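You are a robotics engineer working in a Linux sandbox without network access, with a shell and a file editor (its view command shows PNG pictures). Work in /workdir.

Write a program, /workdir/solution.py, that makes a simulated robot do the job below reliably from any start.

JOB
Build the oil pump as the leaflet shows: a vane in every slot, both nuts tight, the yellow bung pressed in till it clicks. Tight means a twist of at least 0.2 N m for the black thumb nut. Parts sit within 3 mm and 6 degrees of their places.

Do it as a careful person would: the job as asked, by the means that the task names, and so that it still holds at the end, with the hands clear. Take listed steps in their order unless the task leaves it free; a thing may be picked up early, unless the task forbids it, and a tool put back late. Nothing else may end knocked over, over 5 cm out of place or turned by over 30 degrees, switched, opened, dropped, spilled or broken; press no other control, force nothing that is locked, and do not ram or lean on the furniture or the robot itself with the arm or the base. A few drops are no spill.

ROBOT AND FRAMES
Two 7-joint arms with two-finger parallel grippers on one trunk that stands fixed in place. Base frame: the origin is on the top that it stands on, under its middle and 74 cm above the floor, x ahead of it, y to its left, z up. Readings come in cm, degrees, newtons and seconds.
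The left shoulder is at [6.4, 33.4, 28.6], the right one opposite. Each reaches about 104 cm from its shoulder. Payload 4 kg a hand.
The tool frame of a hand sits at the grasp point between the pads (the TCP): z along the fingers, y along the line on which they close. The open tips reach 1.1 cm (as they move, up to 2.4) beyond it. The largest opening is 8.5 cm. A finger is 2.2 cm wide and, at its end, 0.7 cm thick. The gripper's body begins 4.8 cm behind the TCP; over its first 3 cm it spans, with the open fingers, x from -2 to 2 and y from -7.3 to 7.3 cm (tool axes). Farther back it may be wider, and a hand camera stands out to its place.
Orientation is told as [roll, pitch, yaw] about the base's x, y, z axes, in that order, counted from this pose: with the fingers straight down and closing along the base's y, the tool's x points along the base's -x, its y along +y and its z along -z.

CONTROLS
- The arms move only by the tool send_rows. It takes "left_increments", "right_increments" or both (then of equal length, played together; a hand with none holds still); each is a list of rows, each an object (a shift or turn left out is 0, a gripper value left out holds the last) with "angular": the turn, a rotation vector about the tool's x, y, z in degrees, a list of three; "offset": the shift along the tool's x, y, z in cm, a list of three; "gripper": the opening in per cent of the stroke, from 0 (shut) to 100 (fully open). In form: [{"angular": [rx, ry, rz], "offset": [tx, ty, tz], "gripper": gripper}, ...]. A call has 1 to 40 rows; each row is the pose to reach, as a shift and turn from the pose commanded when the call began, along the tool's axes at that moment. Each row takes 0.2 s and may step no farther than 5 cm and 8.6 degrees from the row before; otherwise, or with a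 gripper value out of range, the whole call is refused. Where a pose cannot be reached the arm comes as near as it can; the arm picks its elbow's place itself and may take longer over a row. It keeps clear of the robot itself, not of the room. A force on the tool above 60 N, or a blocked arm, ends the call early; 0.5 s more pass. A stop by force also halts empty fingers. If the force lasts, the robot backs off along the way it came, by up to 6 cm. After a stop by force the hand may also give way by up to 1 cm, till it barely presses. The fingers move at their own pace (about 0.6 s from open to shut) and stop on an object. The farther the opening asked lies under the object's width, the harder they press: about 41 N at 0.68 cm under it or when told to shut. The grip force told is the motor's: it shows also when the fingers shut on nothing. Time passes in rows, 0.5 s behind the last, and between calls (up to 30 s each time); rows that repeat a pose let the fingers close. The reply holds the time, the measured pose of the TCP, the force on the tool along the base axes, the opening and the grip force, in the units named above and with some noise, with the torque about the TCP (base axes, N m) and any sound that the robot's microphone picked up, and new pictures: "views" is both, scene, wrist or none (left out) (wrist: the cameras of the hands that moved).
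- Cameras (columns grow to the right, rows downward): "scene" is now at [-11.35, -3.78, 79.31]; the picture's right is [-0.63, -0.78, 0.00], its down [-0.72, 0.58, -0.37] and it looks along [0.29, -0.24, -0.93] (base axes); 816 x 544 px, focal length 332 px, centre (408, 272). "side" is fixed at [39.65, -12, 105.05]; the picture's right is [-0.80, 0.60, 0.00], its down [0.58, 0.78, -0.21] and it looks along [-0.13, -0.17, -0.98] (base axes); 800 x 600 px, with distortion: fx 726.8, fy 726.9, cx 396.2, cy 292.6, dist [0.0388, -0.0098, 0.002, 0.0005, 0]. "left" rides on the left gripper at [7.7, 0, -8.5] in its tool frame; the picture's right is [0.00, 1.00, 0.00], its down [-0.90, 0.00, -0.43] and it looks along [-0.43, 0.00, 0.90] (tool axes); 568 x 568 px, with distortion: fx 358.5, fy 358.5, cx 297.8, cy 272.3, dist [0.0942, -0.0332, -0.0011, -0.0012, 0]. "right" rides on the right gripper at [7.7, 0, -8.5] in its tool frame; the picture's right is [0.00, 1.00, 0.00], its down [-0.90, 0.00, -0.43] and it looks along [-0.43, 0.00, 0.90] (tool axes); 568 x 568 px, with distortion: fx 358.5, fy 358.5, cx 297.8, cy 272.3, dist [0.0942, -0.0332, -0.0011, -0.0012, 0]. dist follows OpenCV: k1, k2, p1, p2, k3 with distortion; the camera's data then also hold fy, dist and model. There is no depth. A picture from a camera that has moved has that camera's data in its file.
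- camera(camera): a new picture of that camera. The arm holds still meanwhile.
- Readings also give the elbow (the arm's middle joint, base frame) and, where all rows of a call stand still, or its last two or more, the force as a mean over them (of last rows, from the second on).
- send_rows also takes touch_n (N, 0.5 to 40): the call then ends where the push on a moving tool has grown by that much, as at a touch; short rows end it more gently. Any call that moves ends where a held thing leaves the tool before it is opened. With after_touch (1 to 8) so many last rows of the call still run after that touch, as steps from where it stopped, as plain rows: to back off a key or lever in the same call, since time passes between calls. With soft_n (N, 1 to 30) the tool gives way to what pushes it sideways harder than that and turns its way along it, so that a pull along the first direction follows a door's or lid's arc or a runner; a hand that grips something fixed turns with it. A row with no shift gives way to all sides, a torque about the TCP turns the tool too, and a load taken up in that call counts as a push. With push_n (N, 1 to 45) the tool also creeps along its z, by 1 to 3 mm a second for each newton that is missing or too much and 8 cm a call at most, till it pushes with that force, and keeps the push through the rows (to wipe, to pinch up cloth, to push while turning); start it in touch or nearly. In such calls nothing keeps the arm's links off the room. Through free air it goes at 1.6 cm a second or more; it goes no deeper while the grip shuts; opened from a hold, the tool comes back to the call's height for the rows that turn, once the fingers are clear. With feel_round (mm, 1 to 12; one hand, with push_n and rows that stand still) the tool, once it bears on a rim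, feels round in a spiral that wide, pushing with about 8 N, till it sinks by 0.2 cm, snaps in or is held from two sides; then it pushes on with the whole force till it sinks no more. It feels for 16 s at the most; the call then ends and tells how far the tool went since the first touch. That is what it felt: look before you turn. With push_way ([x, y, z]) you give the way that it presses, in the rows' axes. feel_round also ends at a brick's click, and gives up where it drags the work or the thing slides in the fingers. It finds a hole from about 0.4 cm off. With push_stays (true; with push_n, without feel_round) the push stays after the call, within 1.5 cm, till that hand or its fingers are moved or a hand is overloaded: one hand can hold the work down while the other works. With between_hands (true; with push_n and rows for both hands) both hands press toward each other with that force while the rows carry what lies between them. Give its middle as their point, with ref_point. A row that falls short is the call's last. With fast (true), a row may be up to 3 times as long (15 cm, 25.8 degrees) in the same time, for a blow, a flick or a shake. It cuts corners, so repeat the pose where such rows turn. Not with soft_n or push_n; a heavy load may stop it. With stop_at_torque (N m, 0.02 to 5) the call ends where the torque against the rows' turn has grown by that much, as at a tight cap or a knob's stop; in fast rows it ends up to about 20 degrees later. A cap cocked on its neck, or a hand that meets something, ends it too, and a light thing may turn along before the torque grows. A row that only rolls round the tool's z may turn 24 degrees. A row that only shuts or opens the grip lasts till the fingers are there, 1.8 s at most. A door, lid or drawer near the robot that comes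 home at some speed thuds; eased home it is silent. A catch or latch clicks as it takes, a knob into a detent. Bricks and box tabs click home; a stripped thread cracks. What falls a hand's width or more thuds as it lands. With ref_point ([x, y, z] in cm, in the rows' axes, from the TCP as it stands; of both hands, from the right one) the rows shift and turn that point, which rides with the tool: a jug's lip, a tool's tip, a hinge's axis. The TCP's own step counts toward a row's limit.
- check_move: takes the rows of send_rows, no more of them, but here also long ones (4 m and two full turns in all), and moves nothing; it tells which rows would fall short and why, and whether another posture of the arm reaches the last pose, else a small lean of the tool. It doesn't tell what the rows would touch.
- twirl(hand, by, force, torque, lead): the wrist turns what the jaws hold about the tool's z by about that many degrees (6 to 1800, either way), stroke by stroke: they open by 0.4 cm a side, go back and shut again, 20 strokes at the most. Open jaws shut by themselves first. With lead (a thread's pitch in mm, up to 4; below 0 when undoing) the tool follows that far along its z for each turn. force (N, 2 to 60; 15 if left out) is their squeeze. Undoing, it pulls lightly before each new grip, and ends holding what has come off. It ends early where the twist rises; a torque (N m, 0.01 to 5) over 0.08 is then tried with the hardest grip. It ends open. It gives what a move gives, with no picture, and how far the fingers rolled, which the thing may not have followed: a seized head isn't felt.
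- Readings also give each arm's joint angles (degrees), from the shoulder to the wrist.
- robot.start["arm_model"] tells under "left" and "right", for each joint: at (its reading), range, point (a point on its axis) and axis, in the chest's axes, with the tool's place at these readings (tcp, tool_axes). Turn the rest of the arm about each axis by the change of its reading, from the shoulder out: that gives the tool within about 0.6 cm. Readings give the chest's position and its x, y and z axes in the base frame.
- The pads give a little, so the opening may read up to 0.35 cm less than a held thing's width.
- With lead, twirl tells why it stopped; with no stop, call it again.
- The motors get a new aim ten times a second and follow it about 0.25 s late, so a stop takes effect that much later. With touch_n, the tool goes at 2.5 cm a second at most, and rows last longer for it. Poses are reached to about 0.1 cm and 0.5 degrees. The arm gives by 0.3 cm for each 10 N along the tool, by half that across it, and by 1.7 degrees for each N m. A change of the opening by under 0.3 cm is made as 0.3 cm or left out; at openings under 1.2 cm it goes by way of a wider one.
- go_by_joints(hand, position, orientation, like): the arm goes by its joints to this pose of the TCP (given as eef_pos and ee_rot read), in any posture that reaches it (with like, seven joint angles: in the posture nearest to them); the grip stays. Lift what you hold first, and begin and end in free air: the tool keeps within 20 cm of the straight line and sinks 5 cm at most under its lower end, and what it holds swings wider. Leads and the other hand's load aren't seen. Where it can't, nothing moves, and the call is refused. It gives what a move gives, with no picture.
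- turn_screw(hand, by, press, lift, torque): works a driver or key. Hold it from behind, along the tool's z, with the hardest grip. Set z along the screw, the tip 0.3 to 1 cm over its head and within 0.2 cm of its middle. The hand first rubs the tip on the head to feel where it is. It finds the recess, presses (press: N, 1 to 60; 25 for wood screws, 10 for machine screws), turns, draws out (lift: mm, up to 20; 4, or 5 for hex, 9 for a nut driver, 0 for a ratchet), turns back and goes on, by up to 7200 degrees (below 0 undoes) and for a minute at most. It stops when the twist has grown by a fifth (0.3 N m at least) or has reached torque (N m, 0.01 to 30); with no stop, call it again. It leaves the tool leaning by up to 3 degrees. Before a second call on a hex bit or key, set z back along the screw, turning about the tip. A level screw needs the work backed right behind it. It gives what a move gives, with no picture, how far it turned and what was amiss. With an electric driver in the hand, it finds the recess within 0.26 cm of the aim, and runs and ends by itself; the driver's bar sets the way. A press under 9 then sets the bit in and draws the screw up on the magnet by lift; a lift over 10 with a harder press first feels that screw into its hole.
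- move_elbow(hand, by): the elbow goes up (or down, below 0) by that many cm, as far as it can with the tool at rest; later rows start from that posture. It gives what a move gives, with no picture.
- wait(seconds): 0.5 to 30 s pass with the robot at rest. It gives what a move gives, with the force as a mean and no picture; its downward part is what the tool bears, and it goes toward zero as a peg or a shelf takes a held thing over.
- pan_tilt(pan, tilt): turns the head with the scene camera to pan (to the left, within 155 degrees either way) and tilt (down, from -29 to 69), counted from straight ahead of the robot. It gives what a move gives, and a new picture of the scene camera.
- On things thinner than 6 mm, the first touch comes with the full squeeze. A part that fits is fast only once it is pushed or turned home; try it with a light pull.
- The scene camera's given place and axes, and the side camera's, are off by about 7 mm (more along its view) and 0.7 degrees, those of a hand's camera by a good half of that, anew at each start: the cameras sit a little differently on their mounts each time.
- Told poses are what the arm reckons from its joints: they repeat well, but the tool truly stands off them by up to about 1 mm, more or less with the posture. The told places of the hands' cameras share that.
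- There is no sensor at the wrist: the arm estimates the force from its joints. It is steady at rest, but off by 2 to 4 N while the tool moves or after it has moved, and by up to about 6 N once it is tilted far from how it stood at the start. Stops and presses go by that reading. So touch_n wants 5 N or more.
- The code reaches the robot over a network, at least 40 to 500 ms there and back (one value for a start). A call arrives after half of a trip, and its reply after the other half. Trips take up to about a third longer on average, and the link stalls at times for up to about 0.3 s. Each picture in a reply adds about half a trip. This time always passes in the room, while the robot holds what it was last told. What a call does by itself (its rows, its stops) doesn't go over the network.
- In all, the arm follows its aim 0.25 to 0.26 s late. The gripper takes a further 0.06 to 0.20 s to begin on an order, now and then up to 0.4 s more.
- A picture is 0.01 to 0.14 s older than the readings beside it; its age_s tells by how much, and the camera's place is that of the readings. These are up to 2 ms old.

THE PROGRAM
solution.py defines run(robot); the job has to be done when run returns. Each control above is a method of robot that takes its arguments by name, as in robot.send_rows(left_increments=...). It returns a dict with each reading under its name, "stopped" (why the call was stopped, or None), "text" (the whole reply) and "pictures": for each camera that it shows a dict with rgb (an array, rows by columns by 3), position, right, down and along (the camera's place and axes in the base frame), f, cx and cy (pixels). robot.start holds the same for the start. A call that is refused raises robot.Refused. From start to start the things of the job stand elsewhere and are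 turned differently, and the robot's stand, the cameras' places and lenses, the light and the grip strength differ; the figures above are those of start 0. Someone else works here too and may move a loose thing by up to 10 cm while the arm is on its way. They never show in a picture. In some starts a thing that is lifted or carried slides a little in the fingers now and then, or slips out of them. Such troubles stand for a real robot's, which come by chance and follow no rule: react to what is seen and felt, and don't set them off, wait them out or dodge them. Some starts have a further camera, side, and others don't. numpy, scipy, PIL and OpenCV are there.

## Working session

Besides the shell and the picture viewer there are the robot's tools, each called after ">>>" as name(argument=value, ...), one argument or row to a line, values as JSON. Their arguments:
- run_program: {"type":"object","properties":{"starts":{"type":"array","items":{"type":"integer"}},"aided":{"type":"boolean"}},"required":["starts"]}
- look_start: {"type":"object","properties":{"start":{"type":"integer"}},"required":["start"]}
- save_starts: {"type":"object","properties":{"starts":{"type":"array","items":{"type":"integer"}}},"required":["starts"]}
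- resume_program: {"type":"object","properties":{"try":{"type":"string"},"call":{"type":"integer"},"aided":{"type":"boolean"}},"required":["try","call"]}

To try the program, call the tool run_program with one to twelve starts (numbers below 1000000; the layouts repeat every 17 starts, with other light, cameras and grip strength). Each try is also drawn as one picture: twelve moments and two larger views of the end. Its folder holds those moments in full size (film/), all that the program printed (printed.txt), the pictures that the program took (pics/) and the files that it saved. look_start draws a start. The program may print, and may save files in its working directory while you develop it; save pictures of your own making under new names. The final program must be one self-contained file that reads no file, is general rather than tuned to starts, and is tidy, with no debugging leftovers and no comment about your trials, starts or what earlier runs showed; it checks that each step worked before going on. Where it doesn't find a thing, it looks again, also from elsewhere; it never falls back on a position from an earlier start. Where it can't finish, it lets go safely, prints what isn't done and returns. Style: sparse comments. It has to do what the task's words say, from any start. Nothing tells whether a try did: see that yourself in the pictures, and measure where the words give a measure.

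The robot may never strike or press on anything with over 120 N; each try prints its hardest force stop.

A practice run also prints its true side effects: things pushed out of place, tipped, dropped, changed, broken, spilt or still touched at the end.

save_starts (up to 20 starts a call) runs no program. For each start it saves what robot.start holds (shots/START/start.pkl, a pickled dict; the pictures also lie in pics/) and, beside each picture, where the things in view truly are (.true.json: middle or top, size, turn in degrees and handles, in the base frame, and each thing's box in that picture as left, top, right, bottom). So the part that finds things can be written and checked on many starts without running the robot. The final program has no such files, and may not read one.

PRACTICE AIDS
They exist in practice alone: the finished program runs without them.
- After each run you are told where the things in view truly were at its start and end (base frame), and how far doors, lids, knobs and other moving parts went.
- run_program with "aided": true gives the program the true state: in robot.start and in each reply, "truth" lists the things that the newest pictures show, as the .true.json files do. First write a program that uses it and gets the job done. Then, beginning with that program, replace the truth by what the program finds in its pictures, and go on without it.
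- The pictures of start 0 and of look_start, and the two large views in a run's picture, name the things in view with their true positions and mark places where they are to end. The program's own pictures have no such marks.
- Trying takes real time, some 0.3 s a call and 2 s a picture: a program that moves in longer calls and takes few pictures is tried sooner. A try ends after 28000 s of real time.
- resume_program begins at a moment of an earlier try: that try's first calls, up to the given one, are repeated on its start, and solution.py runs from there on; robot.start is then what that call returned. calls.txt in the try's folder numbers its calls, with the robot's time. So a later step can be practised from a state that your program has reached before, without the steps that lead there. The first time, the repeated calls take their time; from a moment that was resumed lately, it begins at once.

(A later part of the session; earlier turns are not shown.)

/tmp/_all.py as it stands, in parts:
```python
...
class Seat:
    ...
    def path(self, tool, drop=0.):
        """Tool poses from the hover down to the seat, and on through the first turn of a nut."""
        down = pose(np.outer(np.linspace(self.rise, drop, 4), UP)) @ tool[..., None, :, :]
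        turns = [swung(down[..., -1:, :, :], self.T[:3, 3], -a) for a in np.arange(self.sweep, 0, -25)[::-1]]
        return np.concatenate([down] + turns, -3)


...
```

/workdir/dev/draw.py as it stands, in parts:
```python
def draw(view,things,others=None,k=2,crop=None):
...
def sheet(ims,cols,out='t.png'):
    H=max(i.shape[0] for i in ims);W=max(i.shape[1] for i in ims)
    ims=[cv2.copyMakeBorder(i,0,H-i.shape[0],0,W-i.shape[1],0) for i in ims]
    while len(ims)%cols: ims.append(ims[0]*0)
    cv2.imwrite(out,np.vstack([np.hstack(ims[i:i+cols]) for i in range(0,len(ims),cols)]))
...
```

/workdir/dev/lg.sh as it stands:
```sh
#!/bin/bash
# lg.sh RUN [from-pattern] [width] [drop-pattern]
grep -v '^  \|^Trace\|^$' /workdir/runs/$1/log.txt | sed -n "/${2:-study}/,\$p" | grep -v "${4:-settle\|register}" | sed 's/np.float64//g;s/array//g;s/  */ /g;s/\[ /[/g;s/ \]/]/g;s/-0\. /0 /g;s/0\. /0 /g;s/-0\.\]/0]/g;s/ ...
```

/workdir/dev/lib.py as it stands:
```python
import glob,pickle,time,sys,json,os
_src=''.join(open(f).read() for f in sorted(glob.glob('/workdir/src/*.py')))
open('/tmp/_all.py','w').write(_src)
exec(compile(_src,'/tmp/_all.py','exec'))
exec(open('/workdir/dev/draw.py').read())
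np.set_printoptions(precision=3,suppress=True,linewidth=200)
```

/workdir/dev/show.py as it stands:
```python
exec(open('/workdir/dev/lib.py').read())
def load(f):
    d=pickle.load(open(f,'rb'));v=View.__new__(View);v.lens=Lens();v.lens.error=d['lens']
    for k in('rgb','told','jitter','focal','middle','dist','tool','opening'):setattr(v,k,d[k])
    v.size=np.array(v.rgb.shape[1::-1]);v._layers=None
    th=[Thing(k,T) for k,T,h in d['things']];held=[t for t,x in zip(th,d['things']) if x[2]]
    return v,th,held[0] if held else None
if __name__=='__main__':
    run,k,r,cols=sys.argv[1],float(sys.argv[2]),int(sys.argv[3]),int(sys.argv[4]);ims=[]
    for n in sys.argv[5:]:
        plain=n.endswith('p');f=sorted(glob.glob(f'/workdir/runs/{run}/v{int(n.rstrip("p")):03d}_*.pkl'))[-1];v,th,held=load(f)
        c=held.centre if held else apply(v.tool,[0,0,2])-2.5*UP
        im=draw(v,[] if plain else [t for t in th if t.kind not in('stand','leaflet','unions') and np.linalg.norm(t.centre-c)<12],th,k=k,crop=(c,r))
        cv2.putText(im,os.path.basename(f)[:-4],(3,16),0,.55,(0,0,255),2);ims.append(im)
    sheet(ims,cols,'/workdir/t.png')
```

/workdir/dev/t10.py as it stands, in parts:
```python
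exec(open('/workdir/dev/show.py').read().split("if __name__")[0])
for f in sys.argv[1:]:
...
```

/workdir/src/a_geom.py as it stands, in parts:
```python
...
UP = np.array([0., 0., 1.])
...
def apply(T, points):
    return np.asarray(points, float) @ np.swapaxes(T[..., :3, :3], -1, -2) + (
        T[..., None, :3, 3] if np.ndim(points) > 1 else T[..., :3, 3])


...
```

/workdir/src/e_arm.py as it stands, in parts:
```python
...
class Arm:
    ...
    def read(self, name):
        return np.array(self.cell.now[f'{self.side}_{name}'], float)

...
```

```bash
cd /workdir && for s in 21 25 29 31; do echo "=== $s"; dev/lg.sh 020_start$s study 130 "settle\|register\|checkpoint\|confirm.*True\|\*\* recover\|sight.*True" | awk '!seen[substr($0,index($0," "))]++' | head -64; done
```

```text
=== 21
24 study [16.51 -45.93 .05] 90.12 [-.2 .05 -.02 -.02 -.06 -.02] 1
24 plan plate final cost 3.4 lean 25 drop .52 open 6.80 cpu 0
32 held plate 5.36 29.6 [-.02 0 .05 0 -.11 .]
36 hold 12 .88 [0.04 0 -.04 -.05 -.12 .13] lens -.24
38 lower -.03 [-.3 -.4 -1.9]
42 plan rotor final cost 2.5 lean 20 drop .00 open 5.40 cpu 1
51 held rotor 4.0 29.7 [0.02 0 -.01 0 .02 0]
60 hold 15 .64 [-.02 .01 -.04 .21 -.03 -.13] lens -.24
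62 lower .0 [-.5 -.3 -1.]
66 plan ring final cost 1.6 lean 25 drop .00 open 6.80 cpu 0
75 held ring 5.36 29.6 [0.05 0 -.02 0 .17 .]
82 hold 18 .81 [0.03 0 .01 .11 -.71 .01] lens -.24
84 lower .02 [0.2 .7 -3.7]
88 plan vane final cost 4.9 lean 30 drop 1.05 open 1.90 cpu 3
96 held vane .52 27.8 [-.04 0 .01 0 .2 .]
100 hold 21 .71 [0.77 0 -.28 0 8.42 .] lens -.24
104 lower .15 [2.6 10.6 21.1]
108 plan vane final cost 4.6 lean 25 drop 1.11 open 1.90 cpu 1
117 held vane .52 27.5 [-.01 0 -.03 0 -.01 .]
120 hold 24 .72 [0.82 0 -.52 0 6.54 0] lens -.24
123 lower .43 [0.1 3. .4]
125 hold 25 .59 [0.88 -.04 -.56 0 9.23 0] lens -.24
129 lower .97 [0.2 2.3 1.1]
131 hold 26 .43 [-.03 -.04 .8 0 -5.77 0] lens -.24
135 lower 1.24 [-1.3 .5 1.7]
137 hold 27 .53 [0.08 0 .06 0 -.01 .] lens -.24
141 lower 1.25 [0.2 1.1 .7]
141 !! add Trouble the vane doesn't slide into place
147 hold 28 .57 [-1.01 -.01 -.81 0 -4.9 0] lens -.24
149 lower .01 [0.5 .6 .5]
151 set down
151 plan vane final cost 4.3 lean 20 drop 1.03 open 1.90 cpu 1
160 held vane .48 27.2 [-.02 0 .02 0 .01 .]
167 hold 30 .72 [0.39 -.02 -.15 0 2.46 0] lens -.24
169 lower -.03 [-.2 .4 .5]
173 plan vane final cost 4.6 lean 20 drop 1.03 open 1.90 cpu 1
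181 held vane .52 27.2 [0.01 0 -.04 0 .09 .]
189 hold 33 .66 [0.07 0 .04 0 .02 .] lens -.24
191 lower -.02 [-.8 .9 .8]
195 plan vane final cost 5.9 lean 40 drop 1.06 open 1.90 cpu 3
204 held vane .52 27.4 [0.03 0 .03 0 -.01 .]
215 hold 36 .43 [0.88 -.01 .81 0 -1.66 0] lens -.24
217 lower 1.27 [-.9 .2 2.2]
219 hold 37 .52 [1. .01 .4 0 8.3 .] lens -.24
221 lower .01 [1.3 .6 1.8]
225 sight 38 vane False .52 [0 0 0 0 0 .] z 3.4
231 sight 39 vane False .52 [0 0 0 0 0 .] z 3.4
231 plan vane final cost 5.6 lean 40 drop 1.21 open 1.90 cpu 1
241 held vane .52 27.1 [0.01 0 .01 0 -.21 .]
252 hold 42 .6 [0.04 0 .03 0 -.02 0] lens -.24
254 lower .02 [-1.7 -1.1 1.5]
258 plan vane final cost 6.1 lean 45 drop 1.13 open 1.90 cpu 1
267 held vane .52 27.1 [0.01 0 -.06 0 0 .]
278 hold 45 .5 [-.03 0 -.02 0 -.01 .] lens -.24
280 lower -.02 [-1.5 .4 2.5]
284 plan plate final cost 2.9 lean 20 drop .43 open 6.80 cpu 0
293 held plate 5.36 29.7 [0.02 0 -.05 0 -.04 .]
297 hold 48 .9 [0.08 0 .01 .12 -.08 .] lens -.23
301 lower .7 [0.1 -.4 .9]
303 hold 49 .9 [0.04 0 -.05 .05 2.02 .07] lens -.22
305 lower .73 [-1.4 -.6 1.]
307 hold 50 .91 [-.06 0 .05 .03 1.26 .17] lens -.23
309 lower .73 [0.8 -.4 2.]
311 hold 51 .92 [0.05 0 .04 .07 .55 -.02] lens -.27
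=== 25
24 study [16.53 -36. -.13] 89.88 [0.35 -.2 .05 .13 .35 .39] 0
24 plan plate final cost 5.1 lean 45 drop .83 open 6.80 cpu 1
31 held plate 5.37 34.7 [0.03 0 .04 0 .19 .]
35 hold 12 .92 [0.05 0 -.07 .12 -.49 -.07] lens .42
37 lower -.0 [2.3 3.5 -.9]
41 plan rotor final cost 4.6 lean 40 drop .00 open 5.36 cpu 2
44 confirm 14 rotor False .02 [0 0 0 0 0 .]
44 !! fetch Lost the rotor isn't where it was
49 seek rotor [(([26.7, -52.5, 1.]), 0, (0.64))]
49 plan rotor final cost 4.7 lean 40 drop .00 open 5.36 cpu 2
56 held rotor 4.05 34.4 [-.02 0 .02 0 .02 .]
60 hold 18 .63 [-.07 .02 .04 .05 0 .35] lens .42
62 lower .01 [3. 1.2 -.9]
66 plan ring final cost 3.3 lean 45 drop .00 open 6.80 cpu 0
76 held ring 5.37 35.1 [0 0 -.03 0 -.09 .]
87 hold 21 .84 [0.04 0 -.05 -.2 -.49 .2] lens .37
89 lower .08 [1.8 2.4 -4.2]
93 plan vane final cost 5.0 lean 30 drop 1.05 open 1.90 cpu 1
101 held vane .48 32.2 [0.02 0 .02 0 -.1 .]
104 hold 24 .74 [0.78 0 -.4 0 8.97 .] lens .37
108 lower .63 [0.6 3.4 3.]
110 hold 25 .6 [0.42 .03 -.26 0 -2.63 .] lens .37
112 lower 1.49 [1.6 1. .9]
114 hold 26 .56 [-.27 .02 .71 0 -8.89 .] lens .37
116 lower .9 [0.8 2.5 2.2]
118 hold 27 .49 [0.07 .05 .05 0 -.03 .] lens .37
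121 lower .89 [2.4 4.5 .8]
121 !! add Trouble the vane doesn't slide into place
126 hold 28 .39 [0.24 -.03 -.79 0 9.59 0] lens .37
128 lower .2 [0.4 2.1 6.]
130 set down
130 plan vane final cost 4.9 lean 30 drop 1.20 open 1.90 cpu 1
139 !! fetch Trouble the fingers missed the vane
193 Traceback (most recent call last):
<run_path>.Trouble: the fingers missed the vane
193 end cpu 28 fitted 3
=== 29
24 study [16.5 -45.98 -.01] 89.95 [-.43 .1 -.27 -.3 .22 -.12] 1
24 plan plate final cost 3.4 lean 25 drop .51 open 6.80 cpu 0
31 held plate 5.35 27.4 [-.02 0 -.02 0 -.1 .]
35 hold 12 .87 [0.04 0 -.04 .11 .19 -.03] lens -.41
37 lower -.0 [-1.9 -.7 -.3]
41 plan rotor final cost 3.3 lean 35 drop .00 open 5.36 cpu 1
49 held rotor 4.03 27.2 [0.04 0 -.02 0 .1 .]
52 hold 15 .61 [0.04 0 .09 -.75 1.75 1.11] lens -.41
54 lower .09 [1. -1.7 4.1]
58 plan ring final cost 1.7 lean 25 drop .00 open 6.80 cpu 0
68 held ring 5.35 27.6 [0.02 0 -.03 0 .08 .]
73 hold 18 .87 [0.07 0 0 .05 -.23 .] lens -.42
75 lower -.03 [-1.9 -1.1 -3.5]
79 plan vane final cost 4.9 lean 25 drop .96 open 1.90 cpu 2
87 held vane .53 25.1 [-.04 0 0 0 -.11 .]
90 hold 21 .67 [0.03 .01 .01 0 0 .] lens -.42
92 lower -.01 [-.3 1.1 -.9]
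96 plan vane final cost 4.7 lean 25 drop .96 open 1.90 cpu 2
104 held vane .53 25.4 [0 0 -.03 0 -.12 .]
108 hold 24 .58 [0.04 -.01 .02 0 .01 0] lens -.42
110 lower -.0 [-1.4 -.4 2.]
114 plan vane final cost 4.6 lean 20 drop 1.03 open 1.90 cpu 1
122 held vane .49 25.5 [0.02 0 -.04 0 -.12 .]
132 hold 27 .73 [0.22 -.01 .11 0 5.02 0] lens -.42
134 lower -.01 [1.1 0 2.6]
138 plan vane final cost 6.0 lean 40 drop 1.06 open 1.90 cpu 3
147 held vane .53 25.1 [-.06 0 -.03 0 0 .]
158 hold 30 .52 [-.03 0 -.02 0 .02 0] lens -.42
160 lower -.01 [1.1 1.7 1.4]
164 plan vane final cost 5.7 lean 40 drop 1.21 open 1.90 cpu 1
173 held vane .53 25.7 [-.06 0 .01 0 -.01 .]
184 hold 33 .63 [0.49 0 -.72 0 .08 .] lens -.42
186 lower .6 [0.6 .8 1.7]
188 hold 34 .5 [0.72 -.01 -.67 0 5.71 0] lens -.42
192 lower 1.58 [-1.9 2.7 1.]
194 hold 35 .39 [-.84 0 -.84 0 2.23 0] lens -.42
199 !! call Lost the vane slipped out of the fingers
208 seek vane []
221 seek vane [(([-26.7, -9.4, .5]), 90, (0.44))]
221 plan vane final cost 5.4 lean 35 drop .98 open 1.90 cpu 1
228 held vane .53 25.8 [-.01 0 .01 0 .11 .]
239 hold 45 .58 [0.03 0 .03 0 -.02 0] lens -.42
241 lower 1.38 [-1.3 2.3 2.8]
243 hold 46 .63 [0.73 0 -.65 0 3.39 0] lens -.42
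247 lower .83 [-.2 -.1 4.7]
249 hold 47 .56 [0.87 .01 -.88 0 9.22 .] lens -.42
253 lower 1.86 [0.5 1. 4.4]
255 hold 48 .39 [0.57 .03 -.35 0 -11.38 .] lens -.42
258 call send_rows stopped: stopped in row 1 (right hand): the force on the tool passed its limit at 65 N (the readings are from a
259 call send_rows stopped: ['stops so far: 1, the hardest at 65 N'] F [-1.3 .7 -.3] M [-.15 -.02 .17]
260 call send_rows stopped: ['stops so far: 1, the hardest at 65 N'] F [-1.7 .1 -1.2] M [-.15 -.13 .08]
261 call go_by_joints stopped: ['stops so far: 1, the hardest at 65 N'] F [-2. 1.1 .5] M [-.15 -.42 .23]
263 call go_by_joints stopped: ['stops so far: 1, the hardest at 65 N'] F [-.6 .4 2.2] M [-.15 -.1 .07]
264 call go_by_joints stopped: ['stops so far: 1, the hardest at 65 N'] F [-.8 -.4 -.1] M [0.11 .02 .]
265 call go_by_joints stopped: ['stops so far: 1, the hardest at 65 N'] F [0.9 .1 1.2] M [0.04 .25 .2]
266 hold 49 .56 [-.13 .01 -.88 0 .4 0] lens -.42
267 call send_rows stopped: ['stops so far: 1, the hardest at 65 N'] F [-4.8 -.2 42.2] M [-.11 .31 .05]
268 call send_rows stopped: stopped in row 2 (right hand): the force on the tool passed its limit at 67 N (the readings are from a
269 call send_rows stopped: ['stops so far: 2, the hardest at 67 N'] F [-6.2 -2.6 45.6] M [0.03 .27 .08]
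270 call send_rows stopped: ['stops so far: 2, the hardest at 67 N'] F [-4.5 -3.1 20.] M [-.09 .28 .11]
271 call send_rows stopped: ['stops so far: 2, the hardest at 67 N'] F [0 -.6 2.] M [0.02 .29 -.05]
272 call send_rows stopped: ['stops so far: 2, the hardest at 67 N'] F [0.8 1.1 1.5] M [-.3 .19 -.14]
272 !! set_down Trouble no place to put the vane down
272 Traceback (most recent call last):
=== 31
26 study [16.48 -35.98 -.01] 89.96 [-.28 .41 -1.41 .2 .18 -.15] 0
26 plan plate final cost 5.1 lean 45 drop .83 open 6.80 cpu 1
33 held plate 5.37 27.6 [0.03 0 0 0 .13 .]
37 hold 12 .92 [0 0 -.03 .15 -.26 -.02] lens -.25
39 lower -.02 [0.6 1.4 -3.2]
43 plan rotor final cost 4.7 lean 40 drop .00 open 5.36 cpu 2
53 !! call Lost the rotor slipped out of the fingers
61 seek rotor [(([29.2, -55.9, 1.2]), 0, (0.77))]
68 held rotor 4.05 27.9 [-.01 0 .02 0 -.22 .]
77 hold 18 .7 [0.03 -.01 .08 -.2 .62 .63] lens -.25
79 lower -.0 [0.4 -.2 -2.5]
83 plan ring final cost 3.4 lean 45 drop .00 open 6.80 cpu 0
91 !! fetch Trouble the fingers met something beside the ring
91 plan ring final cost 4.3 lean 60 drop .00 open 6.80 cpu 4
97 plan ring final cost 6.6 lean -45 drop .00 open 6.80 cpu 17
105 plan ring final cost 6.5 lean 55 drop .00 open 6.80 cpu 18
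114 held ring 5.4 27.3 [0.01 0 -.03 0 .03 .]
118 hold 24 .89 [-.11 0 .07 .1 .76 -.3] lens -.27
120 lower 3.65 [0.5 1. -6.1]
122 hold 25 .89 [0.09 0 .04 -.11 .33 -.04] lens -.26
126 lower 4.62 [0.1 .9 -5.7]
128 hold 26 .89 [0.05 0 -.06 -.12 .14 .04] lens -.27
132 lower 4.59 [-1.5 -1.9 -6.3]
134 hold 27 .89 [-.05 0 .04 -.06 .17 -.01] lens -.25
136 lower 4.73 [0.3 1.1 -4.3]
136 !! add Trouble the ring doesn't slide into place
142 hold 28 .71 [0.02 0 0 .1 .37 0] lens -.29
144 lower .04 [1. 1.5 -5.5]
146 set down
146 plan ring final cost 3.2 lean 45 drop .00 open 6.80 cpu 0
154 held ring 5.37 27.8 [-.02 0 -.02 0 -.12 .]
156 !! call Lost the ring slipped out of the fingers
165 seek ring [(([18.6, 4.1, 1.2]), 0, (0.77))]
172 held ring 5.37 27.9 [0.01 0 0 0 .08 .]
177 hold 33 .93 [0.04 0 -.1 -.11 .11 .09] lens -.24
179 lower .04 [-.2 1.1 -5.5]
183 plan vane final cost 5.0 lean 30 drop 1.05 open 1.90 cpu 1
191 held vane .51 25.3 [0.01 0 -.01 0 -.2 .]
192 !! call Lost the vane slipped out of the fingers
199 seek vane [(([20.4, -19.4, 1.1]), 0, (0.63))]
199 plan vane final cost 4.9 lean 30 drop 1.20 open 1.90 cpu 0
206 held vane .51 24.5 [-.01 0 -.01 0 .11 .]
214 seek vane []
227 seek vane [(([-19.8, -72.4, .2]), 90, (0.56))]
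227 plan vane final cost 4.9 lean 30 drop 1.05 open 1.90 cpu 1
235 held vane .51 25.6 [0.02 0 -.01 0 -.19 .]
243 seek vane [(([21.7, -27.7, 1.1]), 0, (0.74))]
243 plan vane final cost 5.1 lean 30 drop 1.05 open 1.90 cpu 1
250 held vane .51 25.2 [-.03 0 .04 0 .2 .]
254 hold 51 .71 [0.71 0 -.37 0 8.6 .] lens -.24
258 lower .41 [1. .2 -.2]
260 hold 52 .53 [0.46 0 -.48 0 -8.82 0] lens -.24
264 lower 1.68 [2.1 1. -.1]
266 hold 53 .65 [0.44 -.03 -1.06 0 -6.36 0] lens -.24
269 call send_rows stopped: stopped in row 1 (right hand): the force on the tool passed its limit at 60 N (the readings are from a
270 call send_rows stopped: ['stops so far: 1, the hardest at 60 N'] F [0.5 2.8 -1.2] M [-.11 .34 .34]
271 call go_by_joints stopped: ['stops so far: 1, the hardest at 60 N'] F [0 1.3 -3.1] M [0.12 .43 .09]
273 call go_by_joints stopped: ['stops so far: 1, the hardest at 60 N'] F [1.3 2.4 -3.] M [-.08 .42 .26]
274 call go_by_joints stopped: ['stops so far: 1, the hardest at 60 N'] F [-1.3 1.1 -2.9] M [-.02 .03 .35]
275 hold 54 .59 [0.5 .01 -.75 0 8.76 .] lens -.24
276 call send_rows stopped: ['stops so far: 1, the hardest at 60 N'] F [-5.2 1.2 36.4] M [-.07 .22 .12]
277 call send_rows stopped: stopped in row 2 (right hand): the force on the tool passed its limit at 72 N (the readings are from a
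278 call send_rows stopped: ['stops so far: 2, the hardest at 72 N'] F [-2.3 3.3 43.1] M [0.07 .13 .37]
279 call send_rows stopped: ['stops so far: 2, the hardest at 72 N'] F [-1.1 2.3 17.1] M [0.08 .07 .32]
```

```bash
cd /workdir && cat > dev/show2.py <<'EOF'
exec(open('/workdir/dev/show.py').read().split("if __name__")[0])
k,r,cols=float(sys.argv[1]),int(sys.argv[2]),int(sys.argv[3]);ims=[]
for a in sys.argv[4:]:
    run,ns=a.split(':')
    run=glob.glob(f'/workdir/runs/{run.replace("_","_start")}')[0]
    for n in ns.split(','):
        plain=n.endswith('p');f=sorted(glob.glob(f'{run}/v{int(n.rstrip("p")):03d}_*.pkl'))[-1];v,th,held=load(f)
        c=apply(v.tool,[0,0,1.5]) if held else apply(v.tool,[0,0,2])-2.5*UP
        im=draw(v,[] if plain else [t for t in th if t.kind not in('stand','leaflet','unions') and np.linalg.norm(t.centre-c)<12],th,k=k,crop=(c,r))
        cv2.putText(im,a.split(':')[0][4:]+' '+os.path.basename(f)[1:-4],(3,16),0,.5,(0,0,255),2);ims.append(im)
sheet(ims,cols,'/workdir/t.png')
EOF
python3 dev/show2.py 2.5 130 5 020_19:21p,33p,43p,46p 020_21:21p,24p,30p,36p,42p 020_25:24p 020_29:21p,27p,33p,45p 020_31:51p; grep -n "slip\|left the\|heard" runs/020_start19/calls.txt | head -3; sed -n 122,130p runs/020_start19/calls.txt
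```

```text
122 279.5 s send_rows
123 280.7 s go_by_joints
124 283.1 s go_by_joints
125 284.1 s send_rows
126 285.1 s send_rows
127 286.6 s send_rows
128 288.3 s go_by_joints
129 288.4 s camera
130 291.6 s go_by_joints
```

View /workdir/t.png

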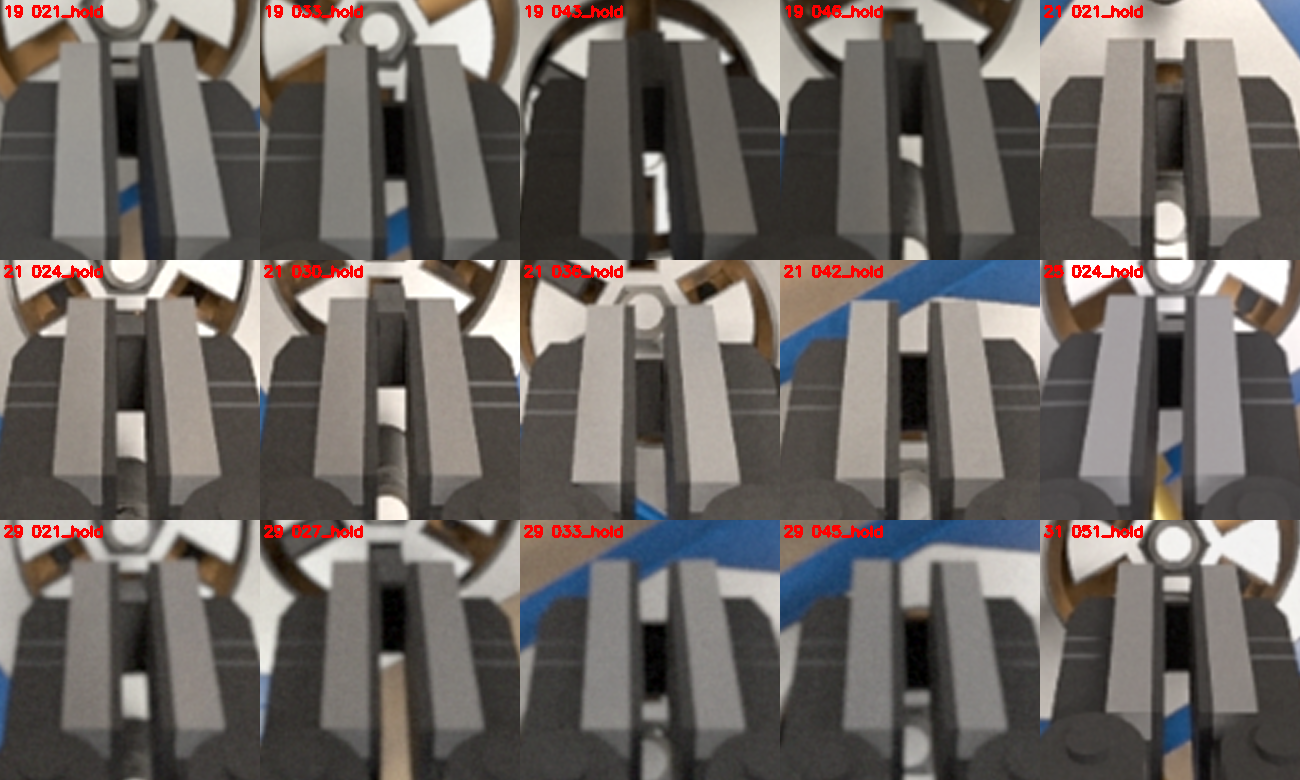

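```bash
cd /workdir && ls runs/020_start31/pics | head -14 | tr '\n' ' '; cat dev/mont.py | head -5; python3 - <<'EOF'
import glob,cv2,numpy as np
def tile(fs,w):
    return [cv2.resize(cv2.imread(f),(w,w),interpolation=cv2.INTER_AREA) for f in fs]
a=[f for f in sorted(glob.glob('runs/020_start31/pics/*right.png'))][7:11]
b=[f for f in sorted(glob.glob('runs/020_start19/pics/*left.png'))]
print(a,len(b))
cv2.imwrite('t.png',np.vstack([np.hstack(tile(a,340)),np.hstack(tile([b[24],b[25],b[-2],b[-1]],340))]))
EOF
```

```text
000_left.json 000_left.png 000_right.json 000_right.png 000_scene.json 000_scene.png 000_side.json 000_side.png 008_right.json 008_right.png 011_right.json 011_right.png 013_right.json 013_right.png import sys,cv2,numpy as np,os
def mont(files,out,cols=4,k=1.0,crop=None):
    ims=[]
    for f in files:
        im=cv2.imread(f)
['runs/020_start31/pics/025_right.png', 'runs/020_start31/pics/028_right.png', 'runs/020_start31/pics/032_right.png', 'runs/020_start31/pics/034_right.png'] 51
```

View /workdir/t.png

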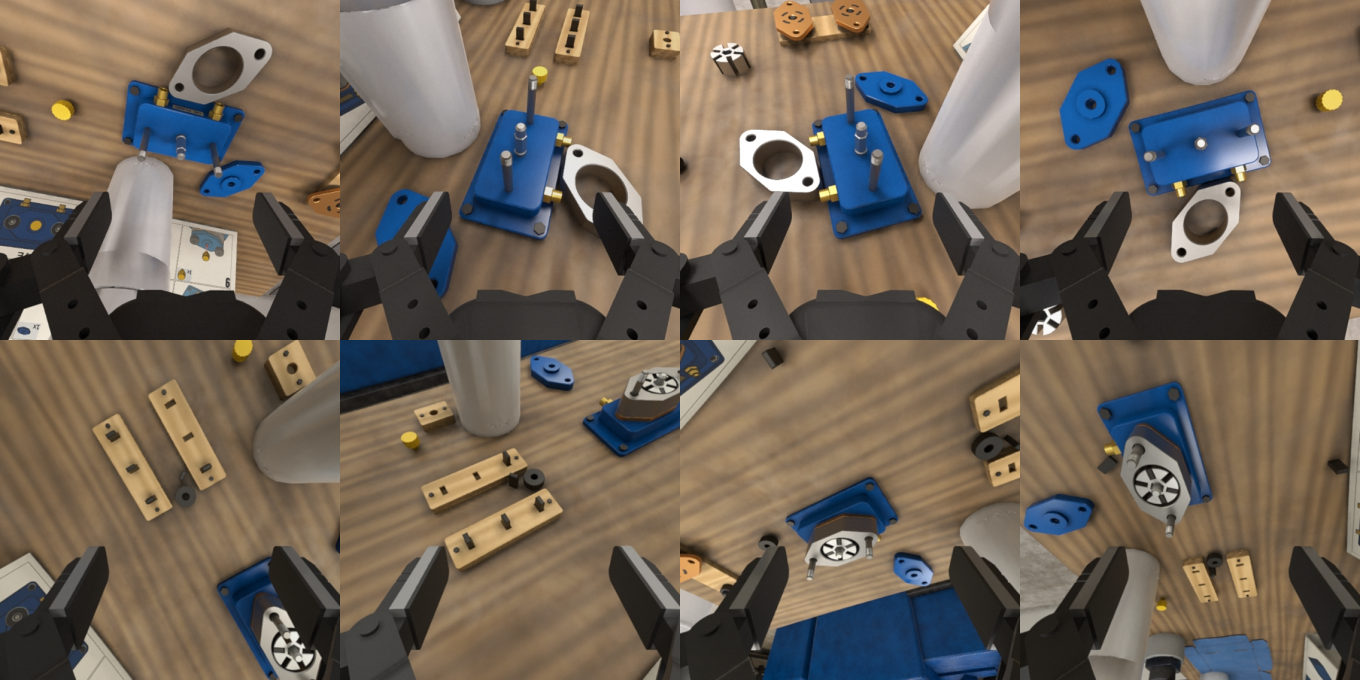

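```bash
cd /workdir && cat dev/lib.py dev/fake.py dev/draw.py; sed -n '/^def tip_reach/,$p' src/c_shapes.py; sed -n '/^class Shape/,/^D = /p' src/c_shapes.py | cut -c1-160
```

```text
import glob,pickle,time,sys,json,os
_src=''.join(open(f).read() for f in sorted(glob.glob('/workdir/src/*.py')))
open('/tmp/_all.py','w').write(_src)
exec(compile(_src,'/tmp/_all.py','exec'))
exec(open('/workdir/dev/draw.py').read())
np.set_printoptions(precision=3,suppress=True,linewidth=200)
# kinematic stand-in for the robot, for dry runs of the planner
class Fake:
    class Refused(Exception): pass
    def __init__(s,k):
        s.start=pickle.load(open(f'/workdir/shots/{k}/start.pkl','rb'));s.now=dict(s.start);s.calls=0
        s.c={h:Chain(s.start['arm_model'][h],s.start['chest position']) for h in('left','right')}
    def set(s,h,q,dt):
        T=s.c[h].tool(q);s.now=dict(s.now);s.calls+=1
        s.now.update({h+'_joint angles':list(q),h+'_eef_pos':list(T[:3,3]),h+'_ee_rot':list(Rotation.from_matrix(T[:3,:3]@DOWN).as_euler('xyz',degrees=True)),'time':s.now['time']+dt,'stopped':None})
        return s.now
    def go_by_joints(s,hand,position,orientation,like): return s.set(hand,np.array(like),1.4+.048*abs(np.array(like)-s.now[hand+'_joint angles']).max())
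    def send_rows(s,**kw):
        for h in s.c:
            rows=kw.get(h+'_increments')
            if rows:
                q=np.array(s.now[h+'_joint angles']);T=s.c[h].tool(q)
                p=s.c[h].follow(q,[T@pose(r['offset'],turn(r['angular'])) for r in rows])
                if s.c[h].slack(p).min()<0: print('LIMIT',p[s.c[h].slack(p).argmin()])
                s.set(h,p[-1],.5+.2*len(rows))
                if 'gripper' in rows[-1]: s.now[h+'_opening']=rows[-1]['gripper']*.0855
        return s.now
    def camera(s,camera): return {'pictures':{camera:s.start['pictures'][camera]}}
def draw(view,things,others=None,k=2,crop=None):
    im=(255*(view.rgb[...,::-1]/255.)**.8).astype(np.uint8);im=cv2.resize(im,None,fx=k,fy=k,interpolation=cv2.INTER_CUBIC)
    for t in things:
        tr=Trace(view,t,things if others is None else others)
        if not len(tr.edges):continue
        tr.match(2);m=tr.misses()
        for uv,w,s,e in zip(tr.uv,tr.weight,tr.share,m):
            p=((uv+.5)*k-.5)
            cv2.circle(im,tuple((p*16).round().astype(int).tolist()),12,(0,255,0) if w>.4*s and abs(e)<1 else (0,0,255),-1,cv2.LINE_AA,4)
    if crop is not None:
        c=np.clip((view.project(np.array([crop[0]]))[0]*k).astype(int),crop[1],view.size*k-crop[1]).astype(int);im=im[c[1]-crop[1]:c[1]+crop[1],c[0]-crop[1]:c[0]+crop[1]]
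    return im
def sheet(ims,cols,out='t.png'):
    H=max(i.shape[0] for i in ims);W=max(i.shape[1] for i in ims)
    ims=[cv2.copyMakeBorder(i,0,H-i.shape[0],0,W-i.shape[1],0) for i in ims]
    while len(ims)%cols: ims.append(ims[0]*0)
    cv2.imwrite(out,np.vstack([np.hstack(ims[i:i+cols]) for i in range(0,len(ims),cols)]))
def toolof(s,h): return pose(s[h+'_eef_pos'],Rotation.from_euler('xyz',s[h+'_ee_rot'],degrees=True).as_matrix()@DOWN)
import pickle,time,glob,sys
np.set_printoptions(precision=3,suppress=True,linewidth=200)
def tip_reach(opening):
    """How far the finger tips reach beyond the TCP."""
    return np.sqrt(5.72 ** 2 - (opening / 2 - 0.55) ** 2) - 3.32


class Hand:
    """The gripper at one opening, as boxes in the tool frame."""
    known = {}

    def __init__(self, opening):
        y, tip = opening / 2, tip_reach(opening)
        crank = np.array([5.4 + 0.11 * opening, -6.3 - 0.27 * opening])
        boxes = []

        def link(a, b, half_x, r):
            a, b = np.array(a), np.array(b)
            R = about(0, np.degrees(np.arctan2(b[1] - a[1], b[0] - a[0])))
            boxes.append((pose([0, *(a + b) / 2], R), [half_x, np.linalg.norm(b - a) / 2 + 0.7 * r, r]))

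        def block(x0, x1, y0, y1, z0, z1):
            boxes.append((pose([(x0 + x1) / 2, (y0 + y1) / 2, (z0 + z1) / 2]), [(x1 - x0) / 2, abs(y1 - y0) / 2, (z1 - z0) / 2]))

        for s in (1, -1):
            block(-1.1, 1.1, s * y, s * (y + 0.65), tip - 3.75, tip)
        for s in (1, -1):
            block(-1.1, 1.1, s * (y + 0.5), s * (y + 1.25), tip - 4.3, tip - 0.7)
            link((s * (y + 0.7), tip - 4.45), (s * 1.3, -7.7), 1.95, 0.65)
            link((s * (y + 0.8), tip - 4.5), (s * (y + 2.6), tip - 5.1), 1.35, 0.6)
            link((s * (y + 2.55), tip - 5.1), (s * crank[0], crank[1]), 1.35, 0.65)
            link((s * crank[0], crank[1]), (s * 3, -8.4), 0.8, 0.6)
        block(-2, 2, -2.2, 2.2, -7, -4.8)
        block(-2, 2, -3.8, 3.8, -9.5, -6.5)
        block(-3.6, 3.6, -3.6, 3.6, -24, -9.3)
        block(-5.8, -3.6, -1.7, 1.7, -12.5, -8.2)
        block(3.6, 8.3, -4.7, 4.7, -16.2, -13.8)
        boxes.append((pose([8.15, 0, -9.75], about(1, -25.6)), [1.55, 1.4, 1.25]))
        self.poses, self.half = np.array([b[0] for b in boxes]), np.array([b[1] for b in boxes])
        self.solids = [box(-h, h, T, 1.) for T, h in zip(self.poses, self.half)]
        points = np.vstack([np.vstack([s.corners, s.edges[:, :3]]) for s in self.solids])
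        self.cloud = points[np.unique((points / 0.5).round(), axis=0, return_index=True)[1]]
        self.pads = Shape([box(-h, h, T) for T, h in zip(self.poses[:2], self.half[:2])])
        self.front = Shape(self.solids[:14])

    @classmethod
    def at(cls, opening):
        key = round(float(np.clip(opening, 0, 8.5)) * 20)
        if key not in cls.known:
            cls.known[key] = cls(key / 20)
        return cls.known[key]


def box_distance(poses, half, points):
    """Distance of each point (columns) from each box (rows)."""
    over = abs((points - poses[:, None, :3, 3]) @ poses[:, :3, :3]) - half[:, None]
    return np.linalg.norm(np.maximum(over, 0), axis=2) + np.minimum(over.max(2), 0)


def line_distance(points, a, b):
    along = b - a
    share = np.clip(((points - a) * along).sum(-1) / (along * along).sum(-1), 0, 1)
    return np.linalg.norm(points - a - share[..., None] * along, axis=-1)


class Thing:
    def __init__(self, kind, T, shape=None):
        self.kind, self.T, self.score = kind, T, 0.
        self.shape = shape or SHAPES[kind]

    @property
    def centre(self):
        return apply(self.T, self.shape.centre)

    def distance(self, points, within=3.):
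        """How near the nearest of these points comes."""
        points, least = apply(inv(self.T), points), within
        points = points[((points > self.shape.low - within) & (points < self.shape.high + within)).all(1)]
        for solid in self.shape.solids if len(points) else ():
            near = points[((points > solid.low - least) & (points < solid.high + least)).all(1)]
            if len(near):
                least = min(least, solid.distance(near).min())
        return least

    def clearance(self, other, within=3.):
        if np.linalg.norm(self.centre - other.centre) > self.shape.radius + other.shape.radius + within:
            return within
        return min(self.distance(apply(other.T, other.shape.cloud), within),
                   other.distance(apply(self.T, self.shape.cloud), within))


class Shape:
    """A thing's solids, the marks on its faces, and spots that show its colour."""

    def __init__(self, solids, marks=(), spots=(), core=()):
        edges = np.vstack([s.edges for s in solids])
        for solid in core:
            edges = edges[solid.distance(edges[:, :3] * (1, 1, 0) + solid.centre) > -0.01]
        self.edges = np.vstack([edges, *marks])
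        self.solids, self.spots = [*solids, *core], np.array(spots, float).reshape(-1, 3)
        self.corners = np.vstack([s.corners for s in solids])
        self.low, self.high = self.corners.min(0), self.corners.max(0)
        self.centre = (self.low + self.high) / 2
        self.radius = np.linalg.norm(self.corners - self.centre, axis=1).max()
        points = np.vstack([self.corners, self.edges[:, :3]])
        self.cloud = points[np.unique((points / 0.3).round(), axis=0, return_index=True)[1]]


STUD = 4.0
DECK = 2.8
STUD_TOP = 8.38
SHAFT_TOP = 6.75
PIN_TOP = 1.9
RACK_FLOOR = 0.6
RACK_TOP = 1.4
RACK_PITCH = 4.2
SLOT = 1.53
THREAD = 0.125
D = dict(cz=1.72, hc=0.63, bl=14, bw=8.4, br=0.7, bz=0.8, bb=0.1, tl=10.8, tw=6.2, tr=0.8, tz=2.8, tb=0.12, sr=0.39, st=8.38, sb=0.09, ht=6.75, hr=0.46, hb=0.15
```

```bash
cd /workdir && cat dev/t7.py; sed -n '/^def leaning/,/^def pairs/p' src/a_geom.py; ls shots | tr '\n' ' '
```

```text
exec(open('/workdir/dev/lib.py').read());exec(open('dev/fake.py').read())
np.set_printoptions(precision=1)
NAMES={'port plate':'plate','pump rotor':'rotor','cam ring':'ring','pump vane':'vane','pump cover':'cover','black thumb nut':'nut','priming bung':'bung','pump leaflet':'leaflet'}
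def world(k):
    out={}
    for f in glob.glob(f'/workdir/shots/{k}/pics/*.true.json'):
        for t in json.load(open(f))['things']:
            if t['name'] in NAMES: out[(t['name'],tuple(t['centre']))]=t
    th=[]
    for t in out.values():
        kind=NAMES[t['name']];R=about(2,t['yaw'])@about(1,t.get('tilt',0));th.append(Thing(kind,pose(np.array(t['centre'])-R@SHAPES[kind].centre,R)))
        if not t.get('tilt'): th[-1].T[2,3]=t['foot_top_z'][0]
    p=[t for t in th if t.kind=='plate'];c=(p[0].T[:3,3]+p[1].T[:3,3])/2;s=np.sign(c[1])
    b=flat(18.5,51,0,-90) if s>0 else flat(16.5,c[1]+26.5,0,90)
    th+=[Thing('body',b),Thing('unions',b),*[Thing('stand',flat(*t.T[:2,3],0,90)) for t in p],Thing('block',b@flat(25.6,-15.5,0,90))]+[Thing('rack',b@flat(25,y)) for y in(-2,5.5)]
    if not any(t.kind=='leaflet' for t in th): th.append(Thing('leaflet',b@flat(1,27)))
    return th
if __name__=='__main__':
  for k in map(int,sys.argv[1:]):
    f=Fake(k);cell=Cell(f);cell.things=world(k);body=cell.all('body')[0]
    arm,far=cell.arms if body.T[1,3]>0 else cell.arms[::-1]
    far.travel(far.posture([pose(far.foot+(32,0,40),leaning(180,0))],far.q)[0][0])
    P=Planner(arm);B=body.T;out=[]
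    def seat(z,fall,floor,x=0,a=0,sweep=0): return Seat(B@flat(0,0,z,a)@flat(x,0),STUD_TOP+1.1-z,0,fall,floor,sweep)
    slots=[seat(3.4,1.6,5.8,SLOT,a) for a in range(0,360,60)];studs=[seat(8.2,0,7.7+.5,4,a,90) for a in(0,180)]
    todo={kd:cell.all(kd) for kd in FACES}
    for kind,seats in [('plate',[seat(2.8,1.6,2.8)]),('rotor',[seat(3.4,1.2,3.4)]),('ring',[seat(3.4,1.6,3.4)])]+[('vane',slots)]*6+[('plate',[seat(5.8,1,5.8)]),('cover',[seat(6.4,.8,6.4)]),('nut',studs),('nut',studs),('bung',[seat(7.1,0,8.1)])]:
        if not todo[kind]: out.append(kind+' missing');continue
        part=todo[kind].pop(0);t0=time.time();w=P.carry(part,seats);t1=time.time()
        if not w: out.append(f'{kind} NONE at {part.T[:2,3]} {t1-t0:.0f}s');part.T=seats[0].T;seats.pop(0);continue
        lean=np.degrees(np.arcsin(w.tool[2,0]));msg=''
        try:
            arm.fingers(w.opening);arm.travel(w.q);arm.move(w.tool);arm.fingers(w.width);arm.held,arm.hold,arm.width=part,inv(w.grip),w.width;arm.move(w.hover)
            arm.travel(w.put.q);arm.move(shifted(w.put.tool,w.put.drop*UP));arm.held=None;arm.fingers(w.width+.7);arm.move(w.put.hover)
        except Trouble as e: msg=str(e);arm.held=None
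        part.T=w.put.part;seats.remove(w.put.seat)
        out.append(f'{kind} c{w.cost:.0f} l{lean:.0f} d{w.put.drop:.1f}'+(f' {t1-t0:.0f}+{time.time()-t1:.0f}s' if time.time()-t0>4 else '')+msg)
    print(k,round(f.now['time']),'; '.join(out),flush=True)
def leaning(toward, lean):
    """Tool axes with the wrist leaning toward a heading, level jaws and the camera on the upper side."""
    return about(2, toward) @ about(1, lean) @ DOWN


def pairs(*values):
0 1 10 11 12 13 14 15 16 2 3 4 5 6 7 8 9 
```

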